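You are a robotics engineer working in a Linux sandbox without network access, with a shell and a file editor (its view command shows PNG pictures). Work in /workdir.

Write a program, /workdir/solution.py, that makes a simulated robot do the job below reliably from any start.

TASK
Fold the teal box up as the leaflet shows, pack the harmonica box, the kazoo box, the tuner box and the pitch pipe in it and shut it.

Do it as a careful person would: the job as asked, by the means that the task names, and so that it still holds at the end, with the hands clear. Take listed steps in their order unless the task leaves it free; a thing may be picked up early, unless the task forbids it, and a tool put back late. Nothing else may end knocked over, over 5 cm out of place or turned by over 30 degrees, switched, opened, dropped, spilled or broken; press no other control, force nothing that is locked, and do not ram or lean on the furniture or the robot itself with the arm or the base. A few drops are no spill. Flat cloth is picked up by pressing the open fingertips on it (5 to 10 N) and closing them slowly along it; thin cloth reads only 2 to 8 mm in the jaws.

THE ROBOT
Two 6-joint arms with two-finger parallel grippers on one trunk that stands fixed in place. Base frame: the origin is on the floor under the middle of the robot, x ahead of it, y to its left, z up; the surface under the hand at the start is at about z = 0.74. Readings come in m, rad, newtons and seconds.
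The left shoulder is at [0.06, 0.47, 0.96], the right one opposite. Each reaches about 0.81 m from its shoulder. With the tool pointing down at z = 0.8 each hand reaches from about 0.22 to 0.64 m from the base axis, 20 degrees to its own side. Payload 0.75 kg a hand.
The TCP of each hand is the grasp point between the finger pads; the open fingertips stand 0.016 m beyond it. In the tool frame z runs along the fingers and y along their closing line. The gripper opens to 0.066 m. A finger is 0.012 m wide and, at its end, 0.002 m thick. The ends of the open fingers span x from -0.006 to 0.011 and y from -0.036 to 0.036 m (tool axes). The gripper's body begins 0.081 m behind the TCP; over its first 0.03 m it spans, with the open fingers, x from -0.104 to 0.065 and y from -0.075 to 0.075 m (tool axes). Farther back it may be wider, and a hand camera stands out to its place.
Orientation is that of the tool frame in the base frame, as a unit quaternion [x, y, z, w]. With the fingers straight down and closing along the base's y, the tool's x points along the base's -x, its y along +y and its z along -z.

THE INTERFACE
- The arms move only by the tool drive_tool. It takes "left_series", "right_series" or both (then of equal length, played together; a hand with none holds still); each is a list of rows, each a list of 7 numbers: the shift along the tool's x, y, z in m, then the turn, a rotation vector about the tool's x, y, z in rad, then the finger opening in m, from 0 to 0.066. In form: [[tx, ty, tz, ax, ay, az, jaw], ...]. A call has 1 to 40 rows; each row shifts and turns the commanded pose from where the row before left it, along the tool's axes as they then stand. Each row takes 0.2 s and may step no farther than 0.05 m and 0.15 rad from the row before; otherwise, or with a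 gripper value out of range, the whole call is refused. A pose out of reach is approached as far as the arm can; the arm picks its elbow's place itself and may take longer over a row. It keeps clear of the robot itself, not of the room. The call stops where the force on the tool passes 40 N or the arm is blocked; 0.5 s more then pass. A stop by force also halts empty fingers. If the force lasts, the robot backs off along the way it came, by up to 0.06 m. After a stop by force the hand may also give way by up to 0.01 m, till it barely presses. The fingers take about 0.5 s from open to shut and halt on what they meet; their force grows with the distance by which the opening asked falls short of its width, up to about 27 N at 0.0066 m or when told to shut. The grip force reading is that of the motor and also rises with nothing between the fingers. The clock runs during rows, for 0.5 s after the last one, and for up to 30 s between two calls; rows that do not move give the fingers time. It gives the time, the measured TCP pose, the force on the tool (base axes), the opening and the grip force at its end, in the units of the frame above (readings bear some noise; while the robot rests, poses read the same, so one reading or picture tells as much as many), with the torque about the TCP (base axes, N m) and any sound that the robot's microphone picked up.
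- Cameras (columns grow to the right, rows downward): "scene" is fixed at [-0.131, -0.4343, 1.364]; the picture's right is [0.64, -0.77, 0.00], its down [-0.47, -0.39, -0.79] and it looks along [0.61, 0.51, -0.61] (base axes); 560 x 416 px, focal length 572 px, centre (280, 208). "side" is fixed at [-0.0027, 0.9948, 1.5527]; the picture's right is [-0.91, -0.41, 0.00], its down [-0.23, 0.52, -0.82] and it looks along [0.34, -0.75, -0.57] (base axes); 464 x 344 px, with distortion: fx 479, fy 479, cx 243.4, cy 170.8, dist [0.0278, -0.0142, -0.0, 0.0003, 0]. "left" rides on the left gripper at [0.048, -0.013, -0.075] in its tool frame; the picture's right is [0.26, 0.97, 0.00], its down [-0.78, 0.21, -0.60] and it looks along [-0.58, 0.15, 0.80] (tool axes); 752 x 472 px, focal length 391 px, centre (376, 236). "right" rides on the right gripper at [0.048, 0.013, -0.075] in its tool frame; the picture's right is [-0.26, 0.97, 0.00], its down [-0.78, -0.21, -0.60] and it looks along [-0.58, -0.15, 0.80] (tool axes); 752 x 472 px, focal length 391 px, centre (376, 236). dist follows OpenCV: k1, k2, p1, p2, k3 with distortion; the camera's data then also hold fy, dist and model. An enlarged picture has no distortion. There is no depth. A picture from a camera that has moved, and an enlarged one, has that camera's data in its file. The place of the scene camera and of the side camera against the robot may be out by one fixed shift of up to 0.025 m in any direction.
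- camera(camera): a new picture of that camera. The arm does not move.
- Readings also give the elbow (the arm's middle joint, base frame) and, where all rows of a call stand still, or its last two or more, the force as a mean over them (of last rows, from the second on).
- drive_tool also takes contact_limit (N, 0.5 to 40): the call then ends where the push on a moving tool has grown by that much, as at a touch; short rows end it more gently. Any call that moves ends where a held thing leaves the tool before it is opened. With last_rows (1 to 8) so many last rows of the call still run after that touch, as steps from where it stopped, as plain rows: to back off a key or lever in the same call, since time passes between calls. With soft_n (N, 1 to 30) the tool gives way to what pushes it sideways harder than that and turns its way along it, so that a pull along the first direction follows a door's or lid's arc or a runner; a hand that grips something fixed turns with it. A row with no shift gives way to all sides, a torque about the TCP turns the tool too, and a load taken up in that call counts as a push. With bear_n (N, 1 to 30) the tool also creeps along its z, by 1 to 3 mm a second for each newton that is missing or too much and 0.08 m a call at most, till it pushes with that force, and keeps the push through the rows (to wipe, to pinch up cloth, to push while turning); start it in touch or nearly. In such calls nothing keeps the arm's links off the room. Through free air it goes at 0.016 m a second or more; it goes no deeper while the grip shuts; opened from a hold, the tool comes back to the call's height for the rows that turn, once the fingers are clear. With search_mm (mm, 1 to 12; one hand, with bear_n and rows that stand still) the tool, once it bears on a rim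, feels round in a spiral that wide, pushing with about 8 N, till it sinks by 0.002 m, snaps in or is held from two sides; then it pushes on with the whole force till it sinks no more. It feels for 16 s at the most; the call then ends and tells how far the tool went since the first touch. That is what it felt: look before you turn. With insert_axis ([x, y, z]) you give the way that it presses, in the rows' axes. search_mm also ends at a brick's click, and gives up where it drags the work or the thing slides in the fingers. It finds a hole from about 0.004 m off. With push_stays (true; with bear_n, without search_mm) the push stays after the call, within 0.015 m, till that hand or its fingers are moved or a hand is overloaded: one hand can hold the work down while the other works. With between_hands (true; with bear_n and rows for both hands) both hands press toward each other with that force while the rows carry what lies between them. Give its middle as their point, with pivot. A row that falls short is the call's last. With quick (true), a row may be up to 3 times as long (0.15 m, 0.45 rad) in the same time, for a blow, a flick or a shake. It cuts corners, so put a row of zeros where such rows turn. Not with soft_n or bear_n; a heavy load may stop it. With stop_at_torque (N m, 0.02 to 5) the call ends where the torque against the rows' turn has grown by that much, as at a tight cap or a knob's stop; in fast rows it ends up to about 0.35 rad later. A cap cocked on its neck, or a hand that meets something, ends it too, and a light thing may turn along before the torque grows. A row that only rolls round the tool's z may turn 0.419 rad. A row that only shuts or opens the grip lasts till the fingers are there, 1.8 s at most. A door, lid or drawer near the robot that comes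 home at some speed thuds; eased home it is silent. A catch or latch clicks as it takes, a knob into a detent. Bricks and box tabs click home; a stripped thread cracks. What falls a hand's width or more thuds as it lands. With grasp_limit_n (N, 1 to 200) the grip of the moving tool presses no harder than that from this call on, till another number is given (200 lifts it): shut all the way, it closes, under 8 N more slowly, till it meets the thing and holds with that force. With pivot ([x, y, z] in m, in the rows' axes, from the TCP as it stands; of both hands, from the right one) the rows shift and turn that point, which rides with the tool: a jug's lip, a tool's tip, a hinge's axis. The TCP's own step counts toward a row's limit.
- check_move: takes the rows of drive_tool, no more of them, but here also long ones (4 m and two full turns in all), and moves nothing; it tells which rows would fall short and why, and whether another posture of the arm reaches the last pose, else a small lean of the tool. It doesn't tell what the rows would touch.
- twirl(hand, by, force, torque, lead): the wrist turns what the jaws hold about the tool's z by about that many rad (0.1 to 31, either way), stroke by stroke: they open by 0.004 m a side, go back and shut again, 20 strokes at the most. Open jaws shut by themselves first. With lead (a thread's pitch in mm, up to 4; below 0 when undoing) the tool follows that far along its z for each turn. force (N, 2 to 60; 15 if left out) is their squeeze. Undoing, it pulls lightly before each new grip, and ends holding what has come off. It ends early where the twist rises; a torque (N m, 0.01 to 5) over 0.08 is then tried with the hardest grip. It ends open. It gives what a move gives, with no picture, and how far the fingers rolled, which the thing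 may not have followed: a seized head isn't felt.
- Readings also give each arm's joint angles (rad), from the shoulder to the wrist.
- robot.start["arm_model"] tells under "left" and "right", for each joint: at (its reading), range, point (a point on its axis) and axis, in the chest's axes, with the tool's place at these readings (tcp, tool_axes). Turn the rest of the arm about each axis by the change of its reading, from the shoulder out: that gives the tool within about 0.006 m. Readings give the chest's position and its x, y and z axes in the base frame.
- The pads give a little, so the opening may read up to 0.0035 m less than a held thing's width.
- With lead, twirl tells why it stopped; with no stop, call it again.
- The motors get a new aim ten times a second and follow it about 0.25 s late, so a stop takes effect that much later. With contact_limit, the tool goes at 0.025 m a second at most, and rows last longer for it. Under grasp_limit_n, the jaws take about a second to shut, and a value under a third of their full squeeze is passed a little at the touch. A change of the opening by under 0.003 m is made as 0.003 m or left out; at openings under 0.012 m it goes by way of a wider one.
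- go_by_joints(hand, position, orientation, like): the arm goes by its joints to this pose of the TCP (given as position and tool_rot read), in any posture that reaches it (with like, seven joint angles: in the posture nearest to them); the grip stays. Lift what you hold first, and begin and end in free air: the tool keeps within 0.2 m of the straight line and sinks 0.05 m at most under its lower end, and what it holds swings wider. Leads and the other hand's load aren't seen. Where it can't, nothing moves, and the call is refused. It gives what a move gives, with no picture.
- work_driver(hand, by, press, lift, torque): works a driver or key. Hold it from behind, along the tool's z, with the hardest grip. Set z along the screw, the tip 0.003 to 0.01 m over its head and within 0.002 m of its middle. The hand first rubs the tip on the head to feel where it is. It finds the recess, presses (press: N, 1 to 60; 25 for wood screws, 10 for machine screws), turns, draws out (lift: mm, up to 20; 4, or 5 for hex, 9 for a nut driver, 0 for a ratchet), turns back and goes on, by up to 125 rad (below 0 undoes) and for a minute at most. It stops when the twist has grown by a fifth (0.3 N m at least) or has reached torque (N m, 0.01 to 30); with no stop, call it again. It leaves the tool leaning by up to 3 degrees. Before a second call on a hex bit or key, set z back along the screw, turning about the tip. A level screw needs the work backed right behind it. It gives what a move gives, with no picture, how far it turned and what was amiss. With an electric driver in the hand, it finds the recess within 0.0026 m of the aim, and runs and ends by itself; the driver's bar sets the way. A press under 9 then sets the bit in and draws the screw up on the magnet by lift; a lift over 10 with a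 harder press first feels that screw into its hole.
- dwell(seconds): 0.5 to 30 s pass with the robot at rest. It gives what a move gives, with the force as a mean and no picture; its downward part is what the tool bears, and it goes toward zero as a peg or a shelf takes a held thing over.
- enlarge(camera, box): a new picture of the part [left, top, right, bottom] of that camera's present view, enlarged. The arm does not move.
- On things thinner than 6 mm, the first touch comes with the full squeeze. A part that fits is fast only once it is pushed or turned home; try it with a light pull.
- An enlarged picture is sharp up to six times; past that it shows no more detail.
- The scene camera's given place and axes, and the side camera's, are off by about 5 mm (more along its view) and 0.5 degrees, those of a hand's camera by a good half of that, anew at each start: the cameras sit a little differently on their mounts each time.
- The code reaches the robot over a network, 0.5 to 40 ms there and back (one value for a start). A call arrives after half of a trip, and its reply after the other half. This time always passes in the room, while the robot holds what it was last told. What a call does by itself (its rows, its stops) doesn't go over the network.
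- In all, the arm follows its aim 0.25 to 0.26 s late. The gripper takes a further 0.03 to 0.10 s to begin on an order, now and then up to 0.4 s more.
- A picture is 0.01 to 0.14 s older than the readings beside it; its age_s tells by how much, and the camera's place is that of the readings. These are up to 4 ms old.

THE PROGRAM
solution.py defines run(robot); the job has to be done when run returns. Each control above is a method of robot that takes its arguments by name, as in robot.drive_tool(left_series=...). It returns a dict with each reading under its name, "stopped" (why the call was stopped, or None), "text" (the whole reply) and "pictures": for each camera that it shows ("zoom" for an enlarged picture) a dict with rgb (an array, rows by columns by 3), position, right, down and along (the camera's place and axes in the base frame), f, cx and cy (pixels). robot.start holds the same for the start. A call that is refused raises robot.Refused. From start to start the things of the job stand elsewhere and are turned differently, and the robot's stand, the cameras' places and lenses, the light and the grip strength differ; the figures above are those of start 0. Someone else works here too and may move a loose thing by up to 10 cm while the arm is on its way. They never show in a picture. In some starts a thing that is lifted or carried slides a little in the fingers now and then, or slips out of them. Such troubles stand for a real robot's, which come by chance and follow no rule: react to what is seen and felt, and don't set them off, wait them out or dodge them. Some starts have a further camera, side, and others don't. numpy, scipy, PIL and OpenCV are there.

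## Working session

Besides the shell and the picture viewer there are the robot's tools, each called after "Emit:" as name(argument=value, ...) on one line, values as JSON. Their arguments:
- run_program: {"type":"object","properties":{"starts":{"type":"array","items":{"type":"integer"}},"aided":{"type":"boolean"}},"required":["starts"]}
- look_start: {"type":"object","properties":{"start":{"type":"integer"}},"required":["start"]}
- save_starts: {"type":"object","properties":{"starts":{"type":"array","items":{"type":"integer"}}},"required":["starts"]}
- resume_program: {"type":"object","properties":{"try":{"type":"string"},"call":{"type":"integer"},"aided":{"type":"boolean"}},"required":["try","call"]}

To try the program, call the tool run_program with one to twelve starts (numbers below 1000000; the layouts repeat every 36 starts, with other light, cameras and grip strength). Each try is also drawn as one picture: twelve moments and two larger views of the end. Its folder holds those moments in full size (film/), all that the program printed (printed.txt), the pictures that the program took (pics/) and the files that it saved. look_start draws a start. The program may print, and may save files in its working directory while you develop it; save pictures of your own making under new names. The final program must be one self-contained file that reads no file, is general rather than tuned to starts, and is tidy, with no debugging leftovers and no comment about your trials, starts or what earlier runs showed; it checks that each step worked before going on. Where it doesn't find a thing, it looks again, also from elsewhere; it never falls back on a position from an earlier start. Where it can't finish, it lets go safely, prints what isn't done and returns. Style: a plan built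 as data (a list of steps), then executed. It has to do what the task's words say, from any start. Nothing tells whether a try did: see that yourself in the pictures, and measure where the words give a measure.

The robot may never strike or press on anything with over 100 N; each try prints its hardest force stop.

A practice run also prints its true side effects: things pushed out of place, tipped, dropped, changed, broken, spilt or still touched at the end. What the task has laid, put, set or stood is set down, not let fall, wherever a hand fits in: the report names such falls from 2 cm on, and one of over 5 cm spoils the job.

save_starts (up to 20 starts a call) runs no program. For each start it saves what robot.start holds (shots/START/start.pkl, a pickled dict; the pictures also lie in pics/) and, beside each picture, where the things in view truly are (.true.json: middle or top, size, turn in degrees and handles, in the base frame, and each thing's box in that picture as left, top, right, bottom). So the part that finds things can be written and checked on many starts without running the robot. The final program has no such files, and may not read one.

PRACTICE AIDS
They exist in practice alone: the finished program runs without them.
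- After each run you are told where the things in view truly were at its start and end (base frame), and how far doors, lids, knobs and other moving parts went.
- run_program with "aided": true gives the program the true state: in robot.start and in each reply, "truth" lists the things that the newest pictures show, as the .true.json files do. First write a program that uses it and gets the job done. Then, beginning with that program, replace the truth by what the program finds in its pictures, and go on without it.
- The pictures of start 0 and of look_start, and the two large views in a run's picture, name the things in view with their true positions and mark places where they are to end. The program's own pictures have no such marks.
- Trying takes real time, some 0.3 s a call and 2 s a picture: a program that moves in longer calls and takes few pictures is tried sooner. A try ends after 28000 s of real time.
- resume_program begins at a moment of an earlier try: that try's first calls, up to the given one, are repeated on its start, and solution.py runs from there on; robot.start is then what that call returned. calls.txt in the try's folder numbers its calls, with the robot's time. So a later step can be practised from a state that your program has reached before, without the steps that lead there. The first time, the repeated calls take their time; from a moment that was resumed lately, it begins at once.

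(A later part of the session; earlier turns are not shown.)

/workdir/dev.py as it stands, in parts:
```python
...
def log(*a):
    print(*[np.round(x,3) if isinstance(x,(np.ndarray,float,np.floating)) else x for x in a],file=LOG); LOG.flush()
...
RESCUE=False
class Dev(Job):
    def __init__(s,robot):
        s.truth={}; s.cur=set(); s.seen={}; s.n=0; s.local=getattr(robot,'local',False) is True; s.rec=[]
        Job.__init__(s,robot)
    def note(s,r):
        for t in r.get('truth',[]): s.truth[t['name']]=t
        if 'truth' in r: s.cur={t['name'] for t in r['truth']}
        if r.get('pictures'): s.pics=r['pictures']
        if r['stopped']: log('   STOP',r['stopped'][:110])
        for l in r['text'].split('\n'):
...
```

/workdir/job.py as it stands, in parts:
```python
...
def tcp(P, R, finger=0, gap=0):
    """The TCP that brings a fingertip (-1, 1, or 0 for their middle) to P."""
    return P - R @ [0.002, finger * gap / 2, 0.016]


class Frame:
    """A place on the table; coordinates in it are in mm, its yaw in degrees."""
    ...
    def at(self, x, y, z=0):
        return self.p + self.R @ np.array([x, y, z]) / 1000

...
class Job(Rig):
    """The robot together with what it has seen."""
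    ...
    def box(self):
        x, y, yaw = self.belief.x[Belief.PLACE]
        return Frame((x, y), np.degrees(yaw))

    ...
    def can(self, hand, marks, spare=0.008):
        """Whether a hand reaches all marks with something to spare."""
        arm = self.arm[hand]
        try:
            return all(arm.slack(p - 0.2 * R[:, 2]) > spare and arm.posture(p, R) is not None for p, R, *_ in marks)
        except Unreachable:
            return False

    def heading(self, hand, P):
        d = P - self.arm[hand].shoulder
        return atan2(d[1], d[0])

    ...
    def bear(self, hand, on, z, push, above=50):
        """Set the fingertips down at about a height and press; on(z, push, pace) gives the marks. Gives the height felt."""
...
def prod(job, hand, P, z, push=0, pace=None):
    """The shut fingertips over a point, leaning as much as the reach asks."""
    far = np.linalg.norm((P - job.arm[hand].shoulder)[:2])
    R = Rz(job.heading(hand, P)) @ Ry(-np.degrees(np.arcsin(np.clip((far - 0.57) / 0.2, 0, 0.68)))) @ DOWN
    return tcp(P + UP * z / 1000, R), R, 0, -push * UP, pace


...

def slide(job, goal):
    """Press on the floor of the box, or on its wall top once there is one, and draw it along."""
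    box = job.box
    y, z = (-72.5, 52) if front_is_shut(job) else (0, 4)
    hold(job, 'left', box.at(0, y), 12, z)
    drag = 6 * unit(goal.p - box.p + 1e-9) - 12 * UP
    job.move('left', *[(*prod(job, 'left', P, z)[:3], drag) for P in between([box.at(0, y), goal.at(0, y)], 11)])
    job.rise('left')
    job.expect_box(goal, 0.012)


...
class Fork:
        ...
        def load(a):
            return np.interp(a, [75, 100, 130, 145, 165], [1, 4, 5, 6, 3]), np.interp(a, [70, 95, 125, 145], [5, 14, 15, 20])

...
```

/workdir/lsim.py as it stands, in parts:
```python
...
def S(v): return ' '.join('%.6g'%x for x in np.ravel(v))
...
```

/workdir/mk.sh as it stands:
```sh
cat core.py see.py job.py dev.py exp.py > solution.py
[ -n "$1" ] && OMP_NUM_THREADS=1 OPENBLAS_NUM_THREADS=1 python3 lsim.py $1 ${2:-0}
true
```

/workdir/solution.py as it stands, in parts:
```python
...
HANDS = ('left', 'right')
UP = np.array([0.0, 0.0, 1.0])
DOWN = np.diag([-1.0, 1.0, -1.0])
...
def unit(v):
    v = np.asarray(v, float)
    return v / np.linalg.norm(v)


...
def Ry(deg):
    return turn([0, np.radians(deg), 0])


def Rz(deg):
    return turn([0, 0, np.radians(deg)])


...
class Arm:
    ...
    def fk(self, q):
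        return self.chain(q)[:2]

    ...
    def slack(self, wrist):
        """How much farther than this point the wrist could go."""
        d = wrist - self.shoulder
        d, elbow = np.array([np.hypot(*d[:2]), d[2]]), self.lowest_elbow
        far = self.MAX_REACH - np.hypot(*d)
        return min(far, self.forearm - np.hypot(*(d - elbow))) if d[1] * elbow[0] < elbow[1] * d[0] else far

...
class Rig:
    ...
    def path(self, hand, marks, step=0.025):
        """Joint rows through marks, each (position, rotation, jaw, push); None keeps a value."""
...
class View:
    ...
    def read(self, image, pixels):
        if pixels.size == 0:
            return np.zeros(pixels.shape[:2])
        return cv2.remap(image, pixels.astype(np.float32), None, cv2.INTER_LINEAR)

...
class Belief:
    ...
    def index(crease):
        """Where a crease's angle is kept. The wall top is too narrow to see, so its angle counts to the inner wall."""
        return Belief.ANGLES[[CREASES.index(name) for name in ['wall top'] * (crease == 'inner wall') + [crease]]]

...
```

Emit:
run_program(starts=[26], aided=true)

```text
start 26: the program ran to its end; ended at 209 s after 600 calls; force stops 0; side effects: none; picture: runs/063_start26/film.png
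truly, at the start (base frame, m): teal box middle [0.477, 0.229, 0.741], turned 23.0 degrees; harmonica box middle [0.522, -0.192, 0.759], turned -1.0 degrees; teal box inside top [0.477, 0.231, 0.743], turned 23.0 degrees; kazoo box middle [0.52, -0.119, 0.759], turned 2.0 degrees; tuner box middle [0.523, -0.267, 0.759], turned -4.0 degrees; pitch pipe middle [0.519, -0.042, 0.757], turned 1.0 degrees; teal box left side middle [0.366, 0.183, 0.741], turned to 0.0 degrees (shut 90.0, open 0.0); teal box left front ear middle [0.406, 0.088, 0.741], turned to -0.0 degrees (shut 90.0, open 0.0); teal box left back ear middle [0.328, 0.275, 0.741], turned to 0.0 degrees (shut 90.0, open 0.0); goods board middle [0.521, -0.152, 0.744], turned 1.0 degrees; teal box left lid wing middle [0.299, 0.371, 0.741], turned to 0.0 degrees (shut 90.0, open 0.0); teal box front wall middle [0.516, 0.136, 0.741], turned to -0.0 degrees (shut 90.0, open 0.0); teal box back wall middle [0.439, 0.322, 0.741], turned to -0.0 degrees (shut 90.0, open 0.0); teal box wall top middle [0.527, 0.111, 0.741], turned to -0.0 degrees (shut 90.0, open 0.0); teal box inner wall middle [0.537, 0.086, 0.741], turned to -0.0 degrees (shut 90.0, open 0.0)
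truly, at the end (base frame, m): teal box middle [0.477, 0.229, 0.741], turned 23.0 degrees; harmonica box middle [0.522, -0.192, 0.759], turned -1.0 degrees; teal box inside top [0.477, 0.231, 0.743], turned 23.0 degrees; kazoo box middle [0.52, -0.119, 0.759], turned 2.0 degrees; tuner box middle [0.523, -0.267, 0.759], turned -4.0 degrees; pitch pipe middle [0.519, -0.042, 0.757], turned 1.0 degrees; teal box left lid wing middle [0.299, 0.371, 0.741], turned to 0.0 degrees (shut 90.0, open 0.0); teal box lid flap middle [0.367, 0.494, 0.741], turned to 0.0 degrees (shut 90.0, open 0.0); teal box lid middle [0.402, 0.41, 0.741], turned to 0.0 degrees (shut 90.0, open 0.0); teal box left back ear middle [0.328, 0.275, 0.741], turned to 0.0 degrees (shut 90.0, open 0.0); teal box back wall middle [0.439, 0.322, 0.741], turned to -0.0 degrees (shut 90.0, open 0.0); goods board middle [0.521, -0.152, 0.744], turned 1.0 degrees; recorder foot joint middle [0.38, 0.63, 0.762], turned -90.0 degrees; teal box right lid wing middle [0.502, 0.456, 0.741], turned to 0.0 degrees (shut 90.0, open 0.0); teal box left side middle [0.366, 0.183, 0.741], turned to 0.0 degrees (shut 90.0, open 0.0); teal box right back ear middle [0.55, 0.368, 0.741], turned to 0.0 degrees (shut 90.0, open 0.0)
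truly, parts that move: teal box left side turns from 90 (shut) to 0 (open) degrees: 0 at the start, 0 to 0 on the way, 0 at the end; teal box left front ear turns from 90 (shut) to 0 (open) degrees: -0 at the start, -0 to -0 on the way, -0 at the end; teal box left back ear turns from 90 (shut) to 0 (open) degrees: 0 at the start, 0 to 0 on the way, 0 at the end; teal box left lid wing turns from 90 (shut) to 0 (open) degrees: 0 at the start, 0 to 0 on the way, 0 at the end; teal box front wall turns from 90 (shut) to 0 (open) degrees: -0 at the start, -0 to -0 on the way, -0 at the end; teal box back wall turns from 90 (shut) to 0 (open) degrees: -0 at the start, -0 to -0 on the way, -0 at the end; teal box wall top turns from 90 (shut) to 0 (open) degrees: -0 at the start, -0 to -0 on the way, -0 at the end; teal box inner wall turns from 90 (shut) to 0 (open) degrees: -0 at the start, -0 to -0 on the way, -0 at the end
```

```bash
cd /workdir && cp final_062.py solution.py && cat runs/063_start26/log.txt
```

```text
sx -1 natural 52.816 19.078
rows 37
head 53 lean 19 roll 0 slack 26 [10.0, 10.0, 18.0]
head 53 lean 29 roll 0 slack 56 [12.0, 12.0, 22.0]
head 53 lean 39 roll 0 slack 77 [24.0, 28.0, 94.0]
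head 75 lean 25 roll 0 slack 37 [42.0, 44.0, 94.0]
head 75 lean 35 roll 0 slack 59 [58.0, 68.0, 94.0]
head 90 lean 25 roll 0 slack 24 [56.0, 54.0, 94.0]
head 90 lean 35 roll 0 slack 42 [80.0, 78.0, 94.0]
head 75 lean 35 roll 180 slack 61 [64.0, 76.0, 94.0]
unreachable 52.816 19.078 180 Unreachable('right arm: joint at its end [0.86 0.76 1.23 0.03 0.82 3.07]')
head 53 lean 19 roll 90 slack 28 [8.0, 6.0, 14.0]
head 53 lean 19 roll -90 slack 28 [10.0, 10.0, 18.0]
sx 1 natural 64.265 0.0
rows 37
head 64 lean 0 roll 0 slack 31 [94.0, 60.0, 94.0]
head 64 lean 10 roll 0 slack 68 [94.0, 82.0, 94.0]
head 64 lean 20 roll 0 slack 100 [94.0, 94.0, 94.0]
head 75 lean 25 roll 0 slack 112 [94.0, 94.0, 94.0]
head 75 lean 35 roll 0 slack 132 [94.0, 94.0, 94.0]
head 90 lean 25 roll 0 slack 104 [94.0, 94.0, 94.0]
head 90 lean 35 roll 0 slack 122 [94.0, 94.0, 94.0]
head 75 lean 35 roll 180 slack 134 [94.0, 94.0, 94.0]
unreachable 64.265 0.0 180 Unreachable('right arm: joint at its end [ 1.08  0.71  1.28 -0.    1.16  3.1 ]')
head 64 lean 0 roll 90 slack 33 [94.0, 62.0, 94.0]
head 64 lean 0 roll -90 slack 33 [94.0, 60.0, 94.0]
```

```bash
cd /workdir && grep -h "== 6\|== 7" runs/061_*/log.txt runs/059_*/log.txt | cut -c1-75 | grep "== 7" | sort | awk '{print $9,$10}' | tr '\n' ';'; echo; grep -n "prod(\|hold(" job.py; cat final.py; cat batch.sh par.sh
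```

```text
in box;in box;in box;in box;in box;in box;in box;in box;in box;in box;in box;in box;in box;in box;in box;in box;in box;in box;in box;in box;in box;in box;in box;
294:def prod(job, hand, P, z, push=0, pace=None):
301:def hold(job, hand, P, push, z=4):
302:    job.bear(hand, lambda *how: prod(job, hand, P, *how), z, push, 66)
309:    hold(job, 'left', box.at(0, y), 12, z)
311:    job.move('left', *[(*prod(job, 'left', P, z)[:3], drag) for P in between([box.at(0, y), goal.at(0, y)], 11)])
592:        hold(job, 'right', box.at(-sx * 70, -165), 10)
"""builds the final solution.py (or the file named) from core.py see.py job.py"""
import re,sys,ast
parts=[open(f).read() for f in ('core.py','see.py','job.py')]
body=[]
for p in parts:
    lines=[l for l in p.split('\n') if not l.rstrip().endswith('#D') and not re.match(r'(import|from) ',l)]
    body.append('\n'.join(lines).strip('\n'))
head='''"""Fold the teal mailer box, pack the four goods in it and shut it.

The job is the list PLAN at the end of this file. Each step looks at the box with a hand's camera, acts, and looks
again to see that it has worked. The box's frame has its origin in the middle of the floor, x toward the right side
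(away from the robot) and y toward the lid. Lengths in that frame are in mm and angles in degrees.
"""
import re
from collections import namedtuple

import cv2
import numpy as np
from scipy.spatial.transform import Rotation as Rot

# ---- the arms ----

'''
s=head+body[0]+'\n\n\n# ---- seeing the box ----\n\n'+body[1]+'\n\n\n# ---- the robot and what it has seen ----\n\n'+body[2]+'\n'
# drop exception names that only the logging used
t=ast.parse(s); L=s.split('\n')
for n in ast.walk(t):
    if isinstance(n,ast.ExceptHandler) and n.name and not any(isinstance(m,ast.Name) and m.id==n.name for b in n.body for m in ast.walk(b)):
        L[n.lineno-1]=L[n.lineno-1].replace(' as '+n.name,'')
s='\n'.join(L); ast.parse(s)
for bad in ('PAR(','log(','.state(','.snap(','truth','#D','report_'):
    assert bad not in s,bad
open(sys.argv[1] if len(sys.argv)>1 else 'solution.py','w').write(s)
print(len(L),'lines, longest',max(map(len,L)))
# sh batch.sh "starts" : local runs, two at a time, logs in tmp/L<start>.txt
cp solution.py tmp/sol_batch.py
echo $1 | tr ' ' '\n' | xargs -P 2 -I{} sh -c 'W={} SOL=/workdir/tmp/sol_batch.py OMP_NUM_THREADS=1 OPENBLAS_NUM_THREADS=1 python3 lsim.py {} ${SEED:-0} > tmp/L{}.txt 2>&1'
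for s in $1; do echo "$s: $(grep -c STOP tmp/L$s.txt) stops; $(grep -h TOUCH tmp/L$s.txt | tr -d '\n' | sed 's/SOUND//g;s/  */ /g' | cut -c1-100) $(grep '^[0-9]* == ' tmp/L$s.txt | tail -2 | head -1 | cut -c1-32) $(grep FAILED tmp/L$s.txt | cut -c8-220)"; done
# sh par.sh "tag:ENV=.. ENV=..:start" ... : local runs two at a time -> tmp/<tag>.txt
cp solution.py tmp/sol_par.py
for a in "$@"; do echo "$a"; done | xargs -d '\n' -P 2 -I{} sh -c 'a="{}"; t=${a%%:*}; r=${a#*:}; e=${r%:*}; s=${r##*:}; eval "$e W=$t SOL=/workdir/tmp/sol_par.py OMP_NUM_THREADS=1 OPENBLAS_NUM_THREADS=1 python3 lsim.py $s > tmp/$t.txt 2>&1"'
```

```bash
cd /workdir && grep -h "== 7" runs/061_*/log.txt runs/059_*/log.txt | grep -o "box [0-9,-]*" | sort | tr '\n' ';'; echo
python3 - <<'EOF'
s=open('job.py').read()
old=s[s.index("def prod(job"):s.index("def slide(job")]
new='''def prod(job, hand, P, z, push=0, pace=None, aside=0):
    """The shut fingertips over a point, leaning as much as the reach asks, and more where the lean is turned aside."""
    far = np.linalg.norm((P - job.arm[hand].shoulder)[:2])
    lean = np.degrees(np.arcsin(np.clip((far - 0.57) / 0.2 + aside / 200, 0, 0.68)))
    R = Rz(job.heading(hand, P) + aside) @ Ry(-lean) @ DOWN
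    return tcp(P + UP * z / 1000, R), R, 0, -push * UP, pace


def hold(job, hand, P, push, z=4, away=0):
    """Press on a point; the lean is turned by up to away, as far as the reach allows, to make room for the other hand."""
    aside = next((a for a in range(away, 0, -9) if job.can(hand, [prod(job, hand, P, z, aside=a)], 0.018)), 0)
    job.bear(hand, lambda *how: prod(job, hand, P, *how, aside=aside), z, push, 66)


'''
s=s.replace(old,new)
s=s.replace("hold(job, 'right', box.at(-sx * 70, -165), 10)","hold(job, 'right', box.at(-sx * 70, -165), 10, away=27 if sx < 0 else 0)")
open('job.py','w').write(s)

d=open('dev.py').read()
d=d.replace("class Dev(Job):\n",'''class Probe:
    """Passes all on to the robot, and logs how near the arms come to the guard."""
    def __init__(s,robot,job): s.r,s.job=robot,job
    def __getattr__(s,k): return getattr(s.r,k)
    def check_move(s,**series):
        reply=s.r.check_move(**series); job=s.job
        hand=next(iter(series))[:-7]; other=HANDS[hand=='left']
        body=lambda p,R:p-0.12*R[:,2]
        now=body(*job.arm[hand].fk(job.arm[hand].q)); end=body(*job.arm[hand].aim); o=body(*job.arm[other].fk(job.arm[other].q))
        near=min((now+(end-now)*u for u in np.linspace(0,1,9)),key=lambda p:np.linalg.norm(p-o))
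        if 'short' in reply['text'] or np.linalg.norm(near-o)>0.27 or (len(series[hand+'_series'])<2 and np.linalg.norm(end-now)<0.01): return reply
        R=job.arm[hand].fk(job.arm[hand].q)[1]; t=unit(o-near)
        def meets(d,k):
            r=[list(x) for x in series[hand+'_series']]; r[0][:3]=[float(v) for v in np.array(r[0][:3])+R.T@Rz(k)@t*d/1000]
            return 'other arm' in s.r.check_move(**{**series,hand+'_series':r})['text']
        for k in (-20,20):
            if meets(32,k):
                lo,hi=0,32
                while hi-lo>4:
                    m=(lo+hi)//2
                    if meets(m,k): hi=m
                    else: lo=m
                log('   MARGIN',lo,hand,' '.join('%s:%d'%(f.name,f.lineno) for f in traceback.extract_stack()[-7:-2] if f.name not in('run','carry_out','<module>')))
                break
        return reply
class Dev(Job):
''',1)
d=d.replace("        Job.__init__(s,robot)\n","        Job.__init__(s,robot if s.local else Probe(robot,s))\n",1)
open('dev.py','w').write(d)
EOF
sh mk.sh; python3 - <<'EOF'
import pickle,types,os
os.chdir('/workdir/tmp')
import sys; sys.path.insert(0,'/workdir')
import solution as S, numpy as np
st=pickle.load(open('/workdir/shots/12/start.pkl','rb'))
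job=S.Job(types.SimpleNamespace(start=st))
for bx,by,yaw in ((0.374,0.201,0),(0.36,0.16,0),(0.375,0.24,0),(0.39,0.24,-10),(0.375,0.27,-10),(0.36,0.25,10),(0.39,0.2,10)):
    P=S.Frame((bx,by),yaw).at(70,-165)
    o=[]
    for a in (27,18,9,0):
        p,R,*_=S.prod(job,'right',P,4,aside=a)
        o.append('%d: lean %.0f slack %.0f'%(a,np.degrees(np.arccos(-R[2,2])),1000*job.arm['right'].slack(p-0.2*R[:,2])))
    print(bx,by,yaw,o)
EOF
```

```text
box 353,174,-1;box 363,192,0;box 365,187,-1;box 366,185,-1;box 367,193,0;box 368,193,-1;box 369,193,0;box 369,199,0;box 370,195,-1;box 370,197,0;box 372,196,-1;box 375,192,-1;box 376,243,-1;box 377,192,0;box 378,244,0;box 380,196,-2;box 383,198,-1;box 384,195,-1;box 385,194,-1;box 397,218,-1;box 398,216,0;box 399,243,-2;box 402,217,-3;
0.374 0.201 0 ['27: lean 28 slack 37', '18: lean 25 slack 36', '9: lean 22 slack 32', '0: lean 19 slack 24']
0.36 0.16 0 ['27: lean 15 slack 44', '18: lean 12 slack 40', '9: lean 10 slack 32', '0: lean 7 slack 24']
0.375 0.24 0 ['27: lean 38 slack 27', '18: lean 35 slack 30', '9: lean 32 slack 29', '0: lean 29 slack 23']
0.39 0.24 -10 ['27: lean 33 slack 33', '18: lean 30 slack 34', '9: lean 27 slack 31', '0: lean 24 slack 24']
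0.375 0.27 -10 ['27: lean 39 slack 27', '18: lean 35 slack 30', '9: lean 32 slack 29', '0: lean 29 slack 23']
0.36 0.25 10 ['27: lean 43 slack 7', '18: lean 43 slack 17', '9: lean 42 slack 22', '0: lean 39 slack 18']
0.39 0.2 10 ['27: lean 41 slack 25', '18: lean 37 slack 29', '9: lean 34 slack 28', '0: lean 31 slack 22']
```

```bash
cd /workdir && python3 - <<'EOF'
s=open('job.py').read()
old=s[s.index("def prod(job"):s.index("def slide(job")]
new='''def prod(job, hand, P, z, push=0, pace=None, aside=0):
    """The shut fingertips over a point, leaning as much as the reach asks, or well over if the lean is turned aside."""
    far = np.linalg.norm((P - job.arm[hand].shoulder)[:2])
    lean = np.degrees(np.arcsin(np.clip((far - 0.57) / 0.2, 0.51 if aside else 0, 0.68)))
    R = Rz(job.heading(hand, P) + aside) @ Ry(-lean) @ DOWN
    return tcp(P + UP * z / 1000, R), R, 0, -push * UP, pace


def hold(job, hand, P, push, z=4, away=0):
    """Press on a point. To make room for the other hand, the lean is turned by up to away, as the reach allows."""
    aside = next((a for a in range(away, 0, -6) if job.can(hand, [prod(job, hand, P, z, aside=a)], 0.016)), 0)
    job.bear(hand, lambda *how: prod(job, hand, P, *how, aside=aside), z, push, 66)


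'''
s=s.replace(old,new).replace("away=27 if sx < 0 else 0","away=24 if sx < 0 else 0")
open('job.py','w').write(s)
EOF
sh mk.sh; python3 - <<'EOF'
import pickle,types,os
os.chdir('/workdir/tmp')
import sys; sys.path.insert(0,'/workdir')
import solution as S, numpy as np
st=pickle.load(open('/workdir/shots/12/start.pkl','rb'))
job=S.Job(types.SimpleNamespace(start=st))
for bx,by,yaw in ((0.374,0.201,0),(0.36,0.16,0),(0.375,0.24,0),(0.399,0.243,-2),(0.375,0.27,-10),(0.36,0.25,10),(0.39,0.2,10)):
    P=S.Frame((bx,by),yaw).at(70,-165)
    o=[]
    for a in (24,18,12,6,0):
        p,R,*_=S.prod(job,'right',P,4,aside=a)
        o.append('%d: lean %.0f slack %.0f'%(a,np.degrees(np.arccos(-R[2,2])),1000*job.arm['right'].slack(p-0.2*R[:,2])))
    print(bx,by,yaw,o)
EOF
time sh par.sh "e1:PAR='first=6 last=7' BOX='(0.374,0.201,0)' CFG='var=0':12" "e2:PAR='first=6 last=7' BOX='(0.378,0.244,0)' CFG='var=0':3"; cut -c1-160 tmp/e1.txt | tail -22; cut -c1-160 tmp/e2.txt | grep -i "bears\|END\|TROUBLE\|TOUCH"
```

```text
0.374 0.201 0 ['24: lean 31 slack 46', '18: lean 31 slack 51', '12: lean 31 slack 54', '6: lean 31 slack 56', '0: lean 19 slack 24']
0.36 0.16 0 ['24: lean 31 slack 84', '18: lean 31 slack 89', '12: lean 31 slack 92', '6: lean 31 slack 94', '0: lean 7 slack 24']
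0.375 0.24 0 ['24: lean 31 slack 16', '18: lean 31 slack 21', '12: lean 31 slack 24', '6: lean 31 slack 26', '0: lean 29 slack 23']
0.399 0.243 -2 ['24: lean 33 slack 10', '18: lean 33 slack 15', '12: lean 33 slack 19', '6: lean 33 slack 21', '0: lean 33 slack 21']
0.375 0.27 -10 ['24: lean 31 slack 16', '18: lean 31 slack 20', '12: lean 31 slack 24', '6: lean 31 slack 26', '0: lean 29 slack 23']
0.36 0.25 10 ['24: lean 39 slack 5', '18: lean 39 slack 11', '12: lean 39 slack 15', '6: lean 39 slack 18', '0: lean 39 slack 18']
0.39 0.2 10 ['24: lean 31 slack 12', '18: lean 31 slack 16', '12: lean 31 slack 19', '6: lean 31 slack 22', '0: lean 31 slack 22']
Could not turn the left front ear in: the box does not stay where it is set
board at [ 0.463 -0.099] -87.0 err [0. 0.] 0.0
17 == 6 turn the left front ear in box 373,200,0 LS=81 RS=83 LB=-7 RB=-10 WT=-3 IW=4 
    place [0.375 0.245] 0 cost 50 slack [48]
21 look1 l 119/119 | LS=81~0.1 sd5.2
31 look2 l 140/140 | LS=81~0.3 sd4.1
43 look3 l 131/131 | LS=81~0.3 sd3.6
54 look4 l 140/140 | LS=81~0.3 sd3.3
66 look5 l 139/139 | LS=82~0.3 sd3.1
76 TROUBLE carry:1046 Failed('the box does not stay where it is set')
FAILED run:2047 Failed('turn the left front ear in')
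83 == END box 375,201,0 LS=81 RS=83 LB=-7 RB=-10 WT=-3 IW=4 
left [0. 0. 0. 0. 0. 0. 0. 0. 0. 0. 0. 0.]
right [0. 0. 0. 0. 0. 0. 0. 0. 0. 0. 0. 0.]
sim 83s real 10s
44   bears right z 5.6 push 10 F [ 0. -1. 22.]
101   bears right z 3.3 push 10 F [-3. -6. 21.]
   SOUND TOUCH leftcam/rightd405 t124 [[0.44, 0.14, 0.79], [0.3, 0.03, 0.76]]
146 == END box 371,198,3 LS=81 RS=83 LF=77 RF=78 LB=-7 RB=-10 
real	0m21.101s
user	0m30.832s
sys	0m0.280s
```

```bash
cd /workdir && sed -i 's/away=24 if sx < 0 else 0/away=24/' job.py && sh mk.sh && sh par.sh "e1:PAR='first=6 last=7' BOX='(0.376,0.243,0)' CFG='var=0':12" "e2:PAR='first=6 last=7' BOX='(0.374,0.2,0)' CFG='var=0':3"; for e in e1 e2; do cut -c1-160 tmp/$e.txt | grep -i "bears\|END\|TROUBLE\|TOUCH"; done; cp job.py job_064.py
```

```text
36   bears right z 5.7 push 10 F [-1. -1. 20.]
93   bears right z 5.8 push 10 F [-0.  1. 20.]
136 == END box 376,242,0 LS=81 RS=83 LF=78 RF=78 LB=-7 RB=-10 
37   bears right z 5.8 push 10 F [-1. -2. 21.]
94   bears right z 5.7 push 10 F [ 0.  1. 20.]
138 == END box 373,199,0 LS=81 RS=83 LF=78 RF=78 LB=-7 RB=-10 
```

Emit:
run_program(starts=[26,62,65,69,63,71,73,74,77,79,80,82], aided=true)

```text
start 26: the program ran to its end; ended at 1367 s after 1518 calls; force stops 3, the hardest at 40 N; side effects: none; picture: runs/064_start26/film.png
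truly, at the start (base frame, m): teal box middle [0.477, 0.229, 0.741], turned 23.0 degrees; harmonica box middle [0.522, -0.192, 0.759], turned -1.0 degrees; teal box inside top [0.477, 0.231, 0.743], turned 23.0 degrees; kazoo box middle [0.52, -0.119, 0.759], turned 2.0 degrees; tuner box middle [0.523, -0.267, 0.759], turned -4.0 degrees; pitch pipe middle [0.519, -0.042, 0.757], turned 1.0 degrees; teal box left side middle [0.366, 0.183, 0.741], turned to 0.0 degrees (shut 90.0, open 0.0); teal box left front ear middle [0.406, 0.088, 0.741], turned to -0.0 degrees (shut 90.0, open 0.0); teal box left back ear middle [0.328, 0.275, 0.741], turned to 0.0 degrees (shut 90.0, open 0.0); goods board middle [0.521, -0.152, 0.744], turned 1.0 degrees; teal box left lid wing middle [0.299, 0.371, 0.741], turned to 0.0 degrees (shut 90.0, open 0.0); teal box front wall middle [0.516, 0.136, 0.741], turned to -0.0 degrees (shut 90.0, open 0.0); teal box back wall middle [0.439, 0.322, 0.741], turned to -0.0 degrees (shut 90.0, open 0.0); teal box wall top middle [0.527, 0.111, 0.741], turned to -0.0 degrees (shut 90.0, open 0.0); teal box inner wall middle [0.537, 0.086, 0.741], turned to -0.0 degrees (shut 90.0, open 0.0)
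truly, at the end (base frame, m): teal box middle [0.36, 0.086, 0.741], turned -20.0 degrees; harmonica box middle [0.413, 0.07, 0.754], turned 73.0 degrees; teal box inside top [0.36, 0.087, 0.743], turned -20.0 degrees; kazoo box middle [0.369, 0.086, 0.754], turned 70.0 degrees; tuner box middle [0.328, 0.129, 0.754], turned 71.0 degrees; pitch pipe middle [0.305, 0.07, 0.752], turned 28.0 degrees; goods board middle [0.521, -0.152, 0.744], turned 1.0 degrees; recorder foot joint middle [0.38, 0.63, 0.762], turned -90.0 degrees; teal box left back ear middle [0.319, 0.179, 0.766], turned to 89.6 degrees (shut 90.0, open 0.0); teal box wall top middle [0.335, 0.017, 0.789], turned to 91.6 degrees (shut 90.0, open 0.0); teal box right front ear middle [0.398, -0.006, 0.766], turned to 89.6 degrees (shut 90.0, open 0.0); teal box front wall middle [0.334, 0.014, 0.766], turned to 89.4 degrees (shut 90.0, open 0.0); teal box inner wall middle [0.336, 0.02, 0.766], turned to 87.5 degrees (shut 90.0, open 0.0); teal box lid flap middle [0.337, 0.024, 0.763], turned to 87.0 degrees (shut 90.0, open 0.0); teal box back wall middle [0.386, 0.158, 0.766], turned to 89.6 degrees (shut 90.0, open 0.0); recorder middle joint middle [0.317, 0.705, 0.76], turned -90.0 degrees
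truly, parts that move: teal box left side turns from 90 (shut) to 0 (open) degrees: 0 at the start, 0 to 139 on the way, 89.5 at the end; teal box left front ear turns from 90 (shut) to 0 (open) degrees: -0 at the start, -10.5 to 147.7 on the way, 89.6 at the end; teal box left back ear turns from 90 (shut) to 0 (open) degrees: 0 at the start, -10.7 to 169.3 on the way, 89.6 at the end; teal box left lid wing turns from 90 (shut) to 0 (open) degrees: 0 at the start, 0 to 161.7 on the way, 88.3 at the end; teal box front wall turns from 90 (shut) to 0 (open) degrees: -0 at the start, -2.8 to 92.5 on the way, 89.4 at the end; teal box back wall turns from 90 (shut) to 0 (open) degrees: -0 at the start, -1.1 to 90.5 on the way, 89.6 at the end; teal box wall top turns from 90 (shut) to 0 (open) degrees: -0 at the start, -0.1 to 97.3 on the way, 91.6 at the end; teal box inner wall turns from 90 (shut) to 0 (open) degrees: -0 at the start, -1.3 to 109.9 on the way, 87.5 at the end

start 62: the program ran to its end; ended at 1454 s after 1610 calls; force stops 2, the hardest at 40 N; side effects: none; picture: runs/064_start62/film.png
truly, at the start (base frame, m): teal box middle [0.477, 0.23, 0.741], turned 23.0 degrees; harmonica box middle [0.522, -0.192, 0.759], turned -1.0 degrees; teal box inside top [0.477, 0.231, 0.743], turned 23.0 degrees; kazoo box middle [0.52, -0.119, 0.759], turned 2.0 degrees; tuner box middle [0.523, -0.267, 0.759], turned -4.0 degrees; pitch pipe middle [0.519, -0.042, 0.757], turned 1.0 degrees; teal box left front ear middle [0.406, 0.089, 0.741], turned to -0.0 degrees (shut 90.0, open 0.0); teal box left side middle [0.366, 0.183, 0.741], turned to 0.0 degrees (shut 90.0, open 0.0); teal box front wall middle [0.516, 0.137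, 0.741], turned to -0.0 degrees (shut 90.0, open 0.0); teal box wall top middle [0.527, 0.111, 0.741], turned to -0.0 degrees (shut 90.0, open 0.0); teal box left back ear middle [0.328, 0.276, 0.741], turned to 0.0 degrees (shut 90.0, open 0.0); teal box inner wall middle [0.537, 0.086, 0.741], turned to -0.0 degrees (shut 90.0, open 0.0); teal box back wall middle [0.438, 0.323, 0.741], turned to -0.0 degrees (shut 90.0, open 0.0); teal box right front ear middle [0.628, 0.181, 0.741], turned to -0.0 degrees (shut 90.0, open 0.0); teal box right side middle [0.589, 0.276, 0.741], turned to 0.0 degrees (shut 90.0, open 0.0); teal box left lid wing middle [0.299, 0.371, 0.741], turned to 0.0 degrees (shut 90.0, open 0.0)
truly, at the end (base frame, m): teal box middle [0.36, 0.098, 0.741], turned -18.0 degrees; teal box inside top [0.36, 0.1, 0.743], turned -18.0 degrees; kazoo box middle [0.366, 0.095, 0.754], turned 72.0 degrees; goods board middle [0.521, -0.152, 0.744], turned 1.0 degrees; recorder foot joint middle [0.379, 0.63, 0.762], turned -90.0 degrees; teal box left back ear middle [0.316, 0.19, 0.766], turned to 89.6 degrees (shut 90.0, open 0.0); teal box wall top middle [0.337, 0.028, 0.789], turned to 91.0 degrees (shut 90.0, open 0.0); teal box back wall middle [0.384, 0.171, 0.766], turned to 90.0 degrees (shut 90.0, open 0.0); teal box right front ear middle [0.401, 0.008, 0.766], turned to 89.6 degrees (shut 90.0, open 0.0); teal box front wall middle [0.336, 0.025, 0.766], turned to 89.4 degrees (shut 90.0, open 0.0); teal box inner wall middle [0.338, 0.032, 0.766], turned to 88.2 degrees (shut 90.0, open 0.0); teal box lid flap middle [0.339, 0.035, 0.763], turned to 87.5 degrees (shut 90.0, open 0.0); recorder middle joint middle [0.317, 0.705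, 0.76], turned -90.0 degrees; teal box left lid wing middle [0.274, 0.129, 0.768], turned to 91.9 degrees (shut 90.0, open 0.0); teal box left side middle [0.268, 0.128, 0.766], turned to 89.5 degrees (shut 90.0, open 0.0); teal box left front ear middle [0.273, 0.049, 0.766], turned to 89.6 degrees (shut 90.0, open 0.0)
truly, parts that move: teal box left front ear turns from 90 (shut) to 0 (open) degrees: -0 at the start, -21.3 to 146.8 on the way, 89.6 at the end; teal box left side turns from 90 (shut) to 0 (open) degrees: 0 at the start, 0 to 147 on the way, 89.5 at the end; teal box front wall turns from 90 (shut) to 0 (open) degrees: -0 at the start, -3.7 to 92.1 on the way, 89.4 at the end; teal box wall top turns from 90 (shut) to 0 (open) degrees: -0 at the start, -0.1 to 95 on the way, 91 at the end; teal box left back ear turns from 90 (shut) to 0 (open) degrees: 0 at the start, -21.5 to 168.6 on the way, 89.6 at the end; teal box inner wall turns from 90 (shut) to 0 (open) degrees: -0 at the start, -1.3 to 107.9 on the way, 88.2 at the end; teal box back wall turns from 90 (shut) to 0 (open) degrees: -0 at the start, -1.7 to 90.5 on the way, 90 at the end; teal box right front ear turns from 90 (shut) to 0 (open) degrees: -0 at the start, -19 to 143.8 on the way, 89.6 at the end

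start 65: the program ran to its end; ended at 1358 s after 1562 calls; force stops 3, the hardest at 42 N; side effects: none; picture: runs/064_start65/film.png
truly, at the start (base frame, m): teal box middle [0.517, 0.25, 0.741], turned 10.0 degrees; harmonica box middle [0.445, -0.046, 0.759], turned -90.0 degrees; teal box inside top [0.516, 0.252, 0.743], turned 10.0 degrees; kazoo box middle [0.518, -0.044, 0.759], turned -87.0 degrees; tuner box middle [0.37, -0.048, 0.759], turned -93.0 degrees; pitch pipe middle [0.595, -0.042, 0.757], turned -88.0 degrees; teal box back wall middle [0.498, 0.349, 0.741], turned to -0.0 degrees (shut 90.0, open 0.0); teal box left back ear middle [0.38, 0.327, 0.741], turned to 0.0 degrees (shut 90.0, open 0.0); teal box left side middle [0.398, 0.228, 0.741], turned to 0.0 degrees (shut 90.0, open 0.0); teal box lid middle [0.481, 0.443, 0.741], turned to 0.0 degrees (shut 90.0, open 0.0); teal box right back ear middle [0.617, 0.37, 0.741], turned to 0.0 degrees (shut 90.0, open 0.0); teal box left lid wing middle [0.372, 0.426, 0.741], turned to 0.0 degrees (shut 90.0, open 0.0); teal box right side middle [0.635, 0.272, 0.741], turned to 0.0 degrees (shut 90.0, open 0.0); teal box front wall middle [0.535, 0.151, 0.741], turned to -0.0 degrees (shut 90.0, open 0.0); goods board middle [0.485, -0.045, 0.744], turned -88.0 degrees; teal box left front ear middle [0.417, 0.127, 0.741], turned to -0.0 degrees (shut 90.0, open 0.0)
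truly, at the end (base frame, m): teal box middle [0.377, 0.132, 0.741], turned -20.0 degrees; harmonica box middle [0.432, 0.121, 0.754], turned -106.0 degrees; teal box inside top [0.377, 0.133, 0.743], turned -20.0 degrees; kazoo box middle [0.387, 0.129, 0.754], turned -108.0 degrees; tuner box middle [0.347, 0.183, 0.754], turned -109.0 degrees; pitch pipe middle [0.321, 0.116, 0.752], turned -6.0 degrees; teal box left back ear middle [0.336, 0.224, 0.766], turned to 89.5 degrees (shut 90.0, open 0.0); teal box back wall middle [0.403, 0.204, 0.766], turned to 88.8 degrees (shut 90.0, open 0.0); teal box left lid wing middle [0.291, 0.166, 0.768], turned to 89.6 degrees (shut 90.0, open 0.0); teal box left side middle [0.286, 0.164, 0.766], turned to 89.5 degrees (shut 90.0, open 0.0); goods board middle [0.485, -0.045, 0.744], turned -88.0 degrees; teal box lid middle [0.379, 0.137, 0.786], turned to 93.8 degrees (shut 90.0, open 0.0); teal box wall top middle [0.352, 0.062, 0.789], turned to 92.9 degrees (shut 90.0, open 0.0); teal box right front ear middle [0.416, 0.04, 0.766], turned to 89.6 degrees (shut 90.0, open 0.0); teal box right back ear middle [0.467, 0.177, 0.766], turned to 89.5 degrees (shut 90.0, open 0.0); teal box front wall middle [0.351, 0.059, 0.766], turned to 89.4 degrees (shut 90.0, open 0.0)
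truly, parts that move: teal box back wall turns from 90 (shut) to 0 (open) degrees: -0 at the start, -1 to 90.5 on the way, 88.8 at the end; teal box left back ear turns from 90 (shut) to 0 (open) degrees: 0 at the start, -12.2 to 166.9 on the way, 89.5 at the end; teal box left side turns from 90 (shut) to 0 (open) degrees: 0 at the start, 0 to 141.5 on the way, 89.5 at the end; teal box lid turns from 90 (shut) to 0 (open) degrees: 0 at the start, -0.5 to 93.8 on the way, 93.8 at the end; teal box right back ear turns from 90 (shut) to 0 (open) degrees: 0 at the start, -19.6 to 172 on the way, 89.5 at the end; teal box left lid wing turns from 90 (shut) to 0 (open) degrees: 0 at the start, 0 to 165.6 on the way, 89.6 at the end; teal box right side turns from 90 (shut) to 0 (open) degrees: 0 at the start, 0 to 146.6 on the way, 89.5 at the end; teal box front wall turns from 90 (shut) to 0 (open) degrees: -0 at the start, -3 to 93.7 on the way, 89.4 at the end

start 69: the program ran to its end; ended at 1470 s after 1655 calls; force stops 2, the hardest at 40 N; side effects: none; picture: runs/064_start69/film.png
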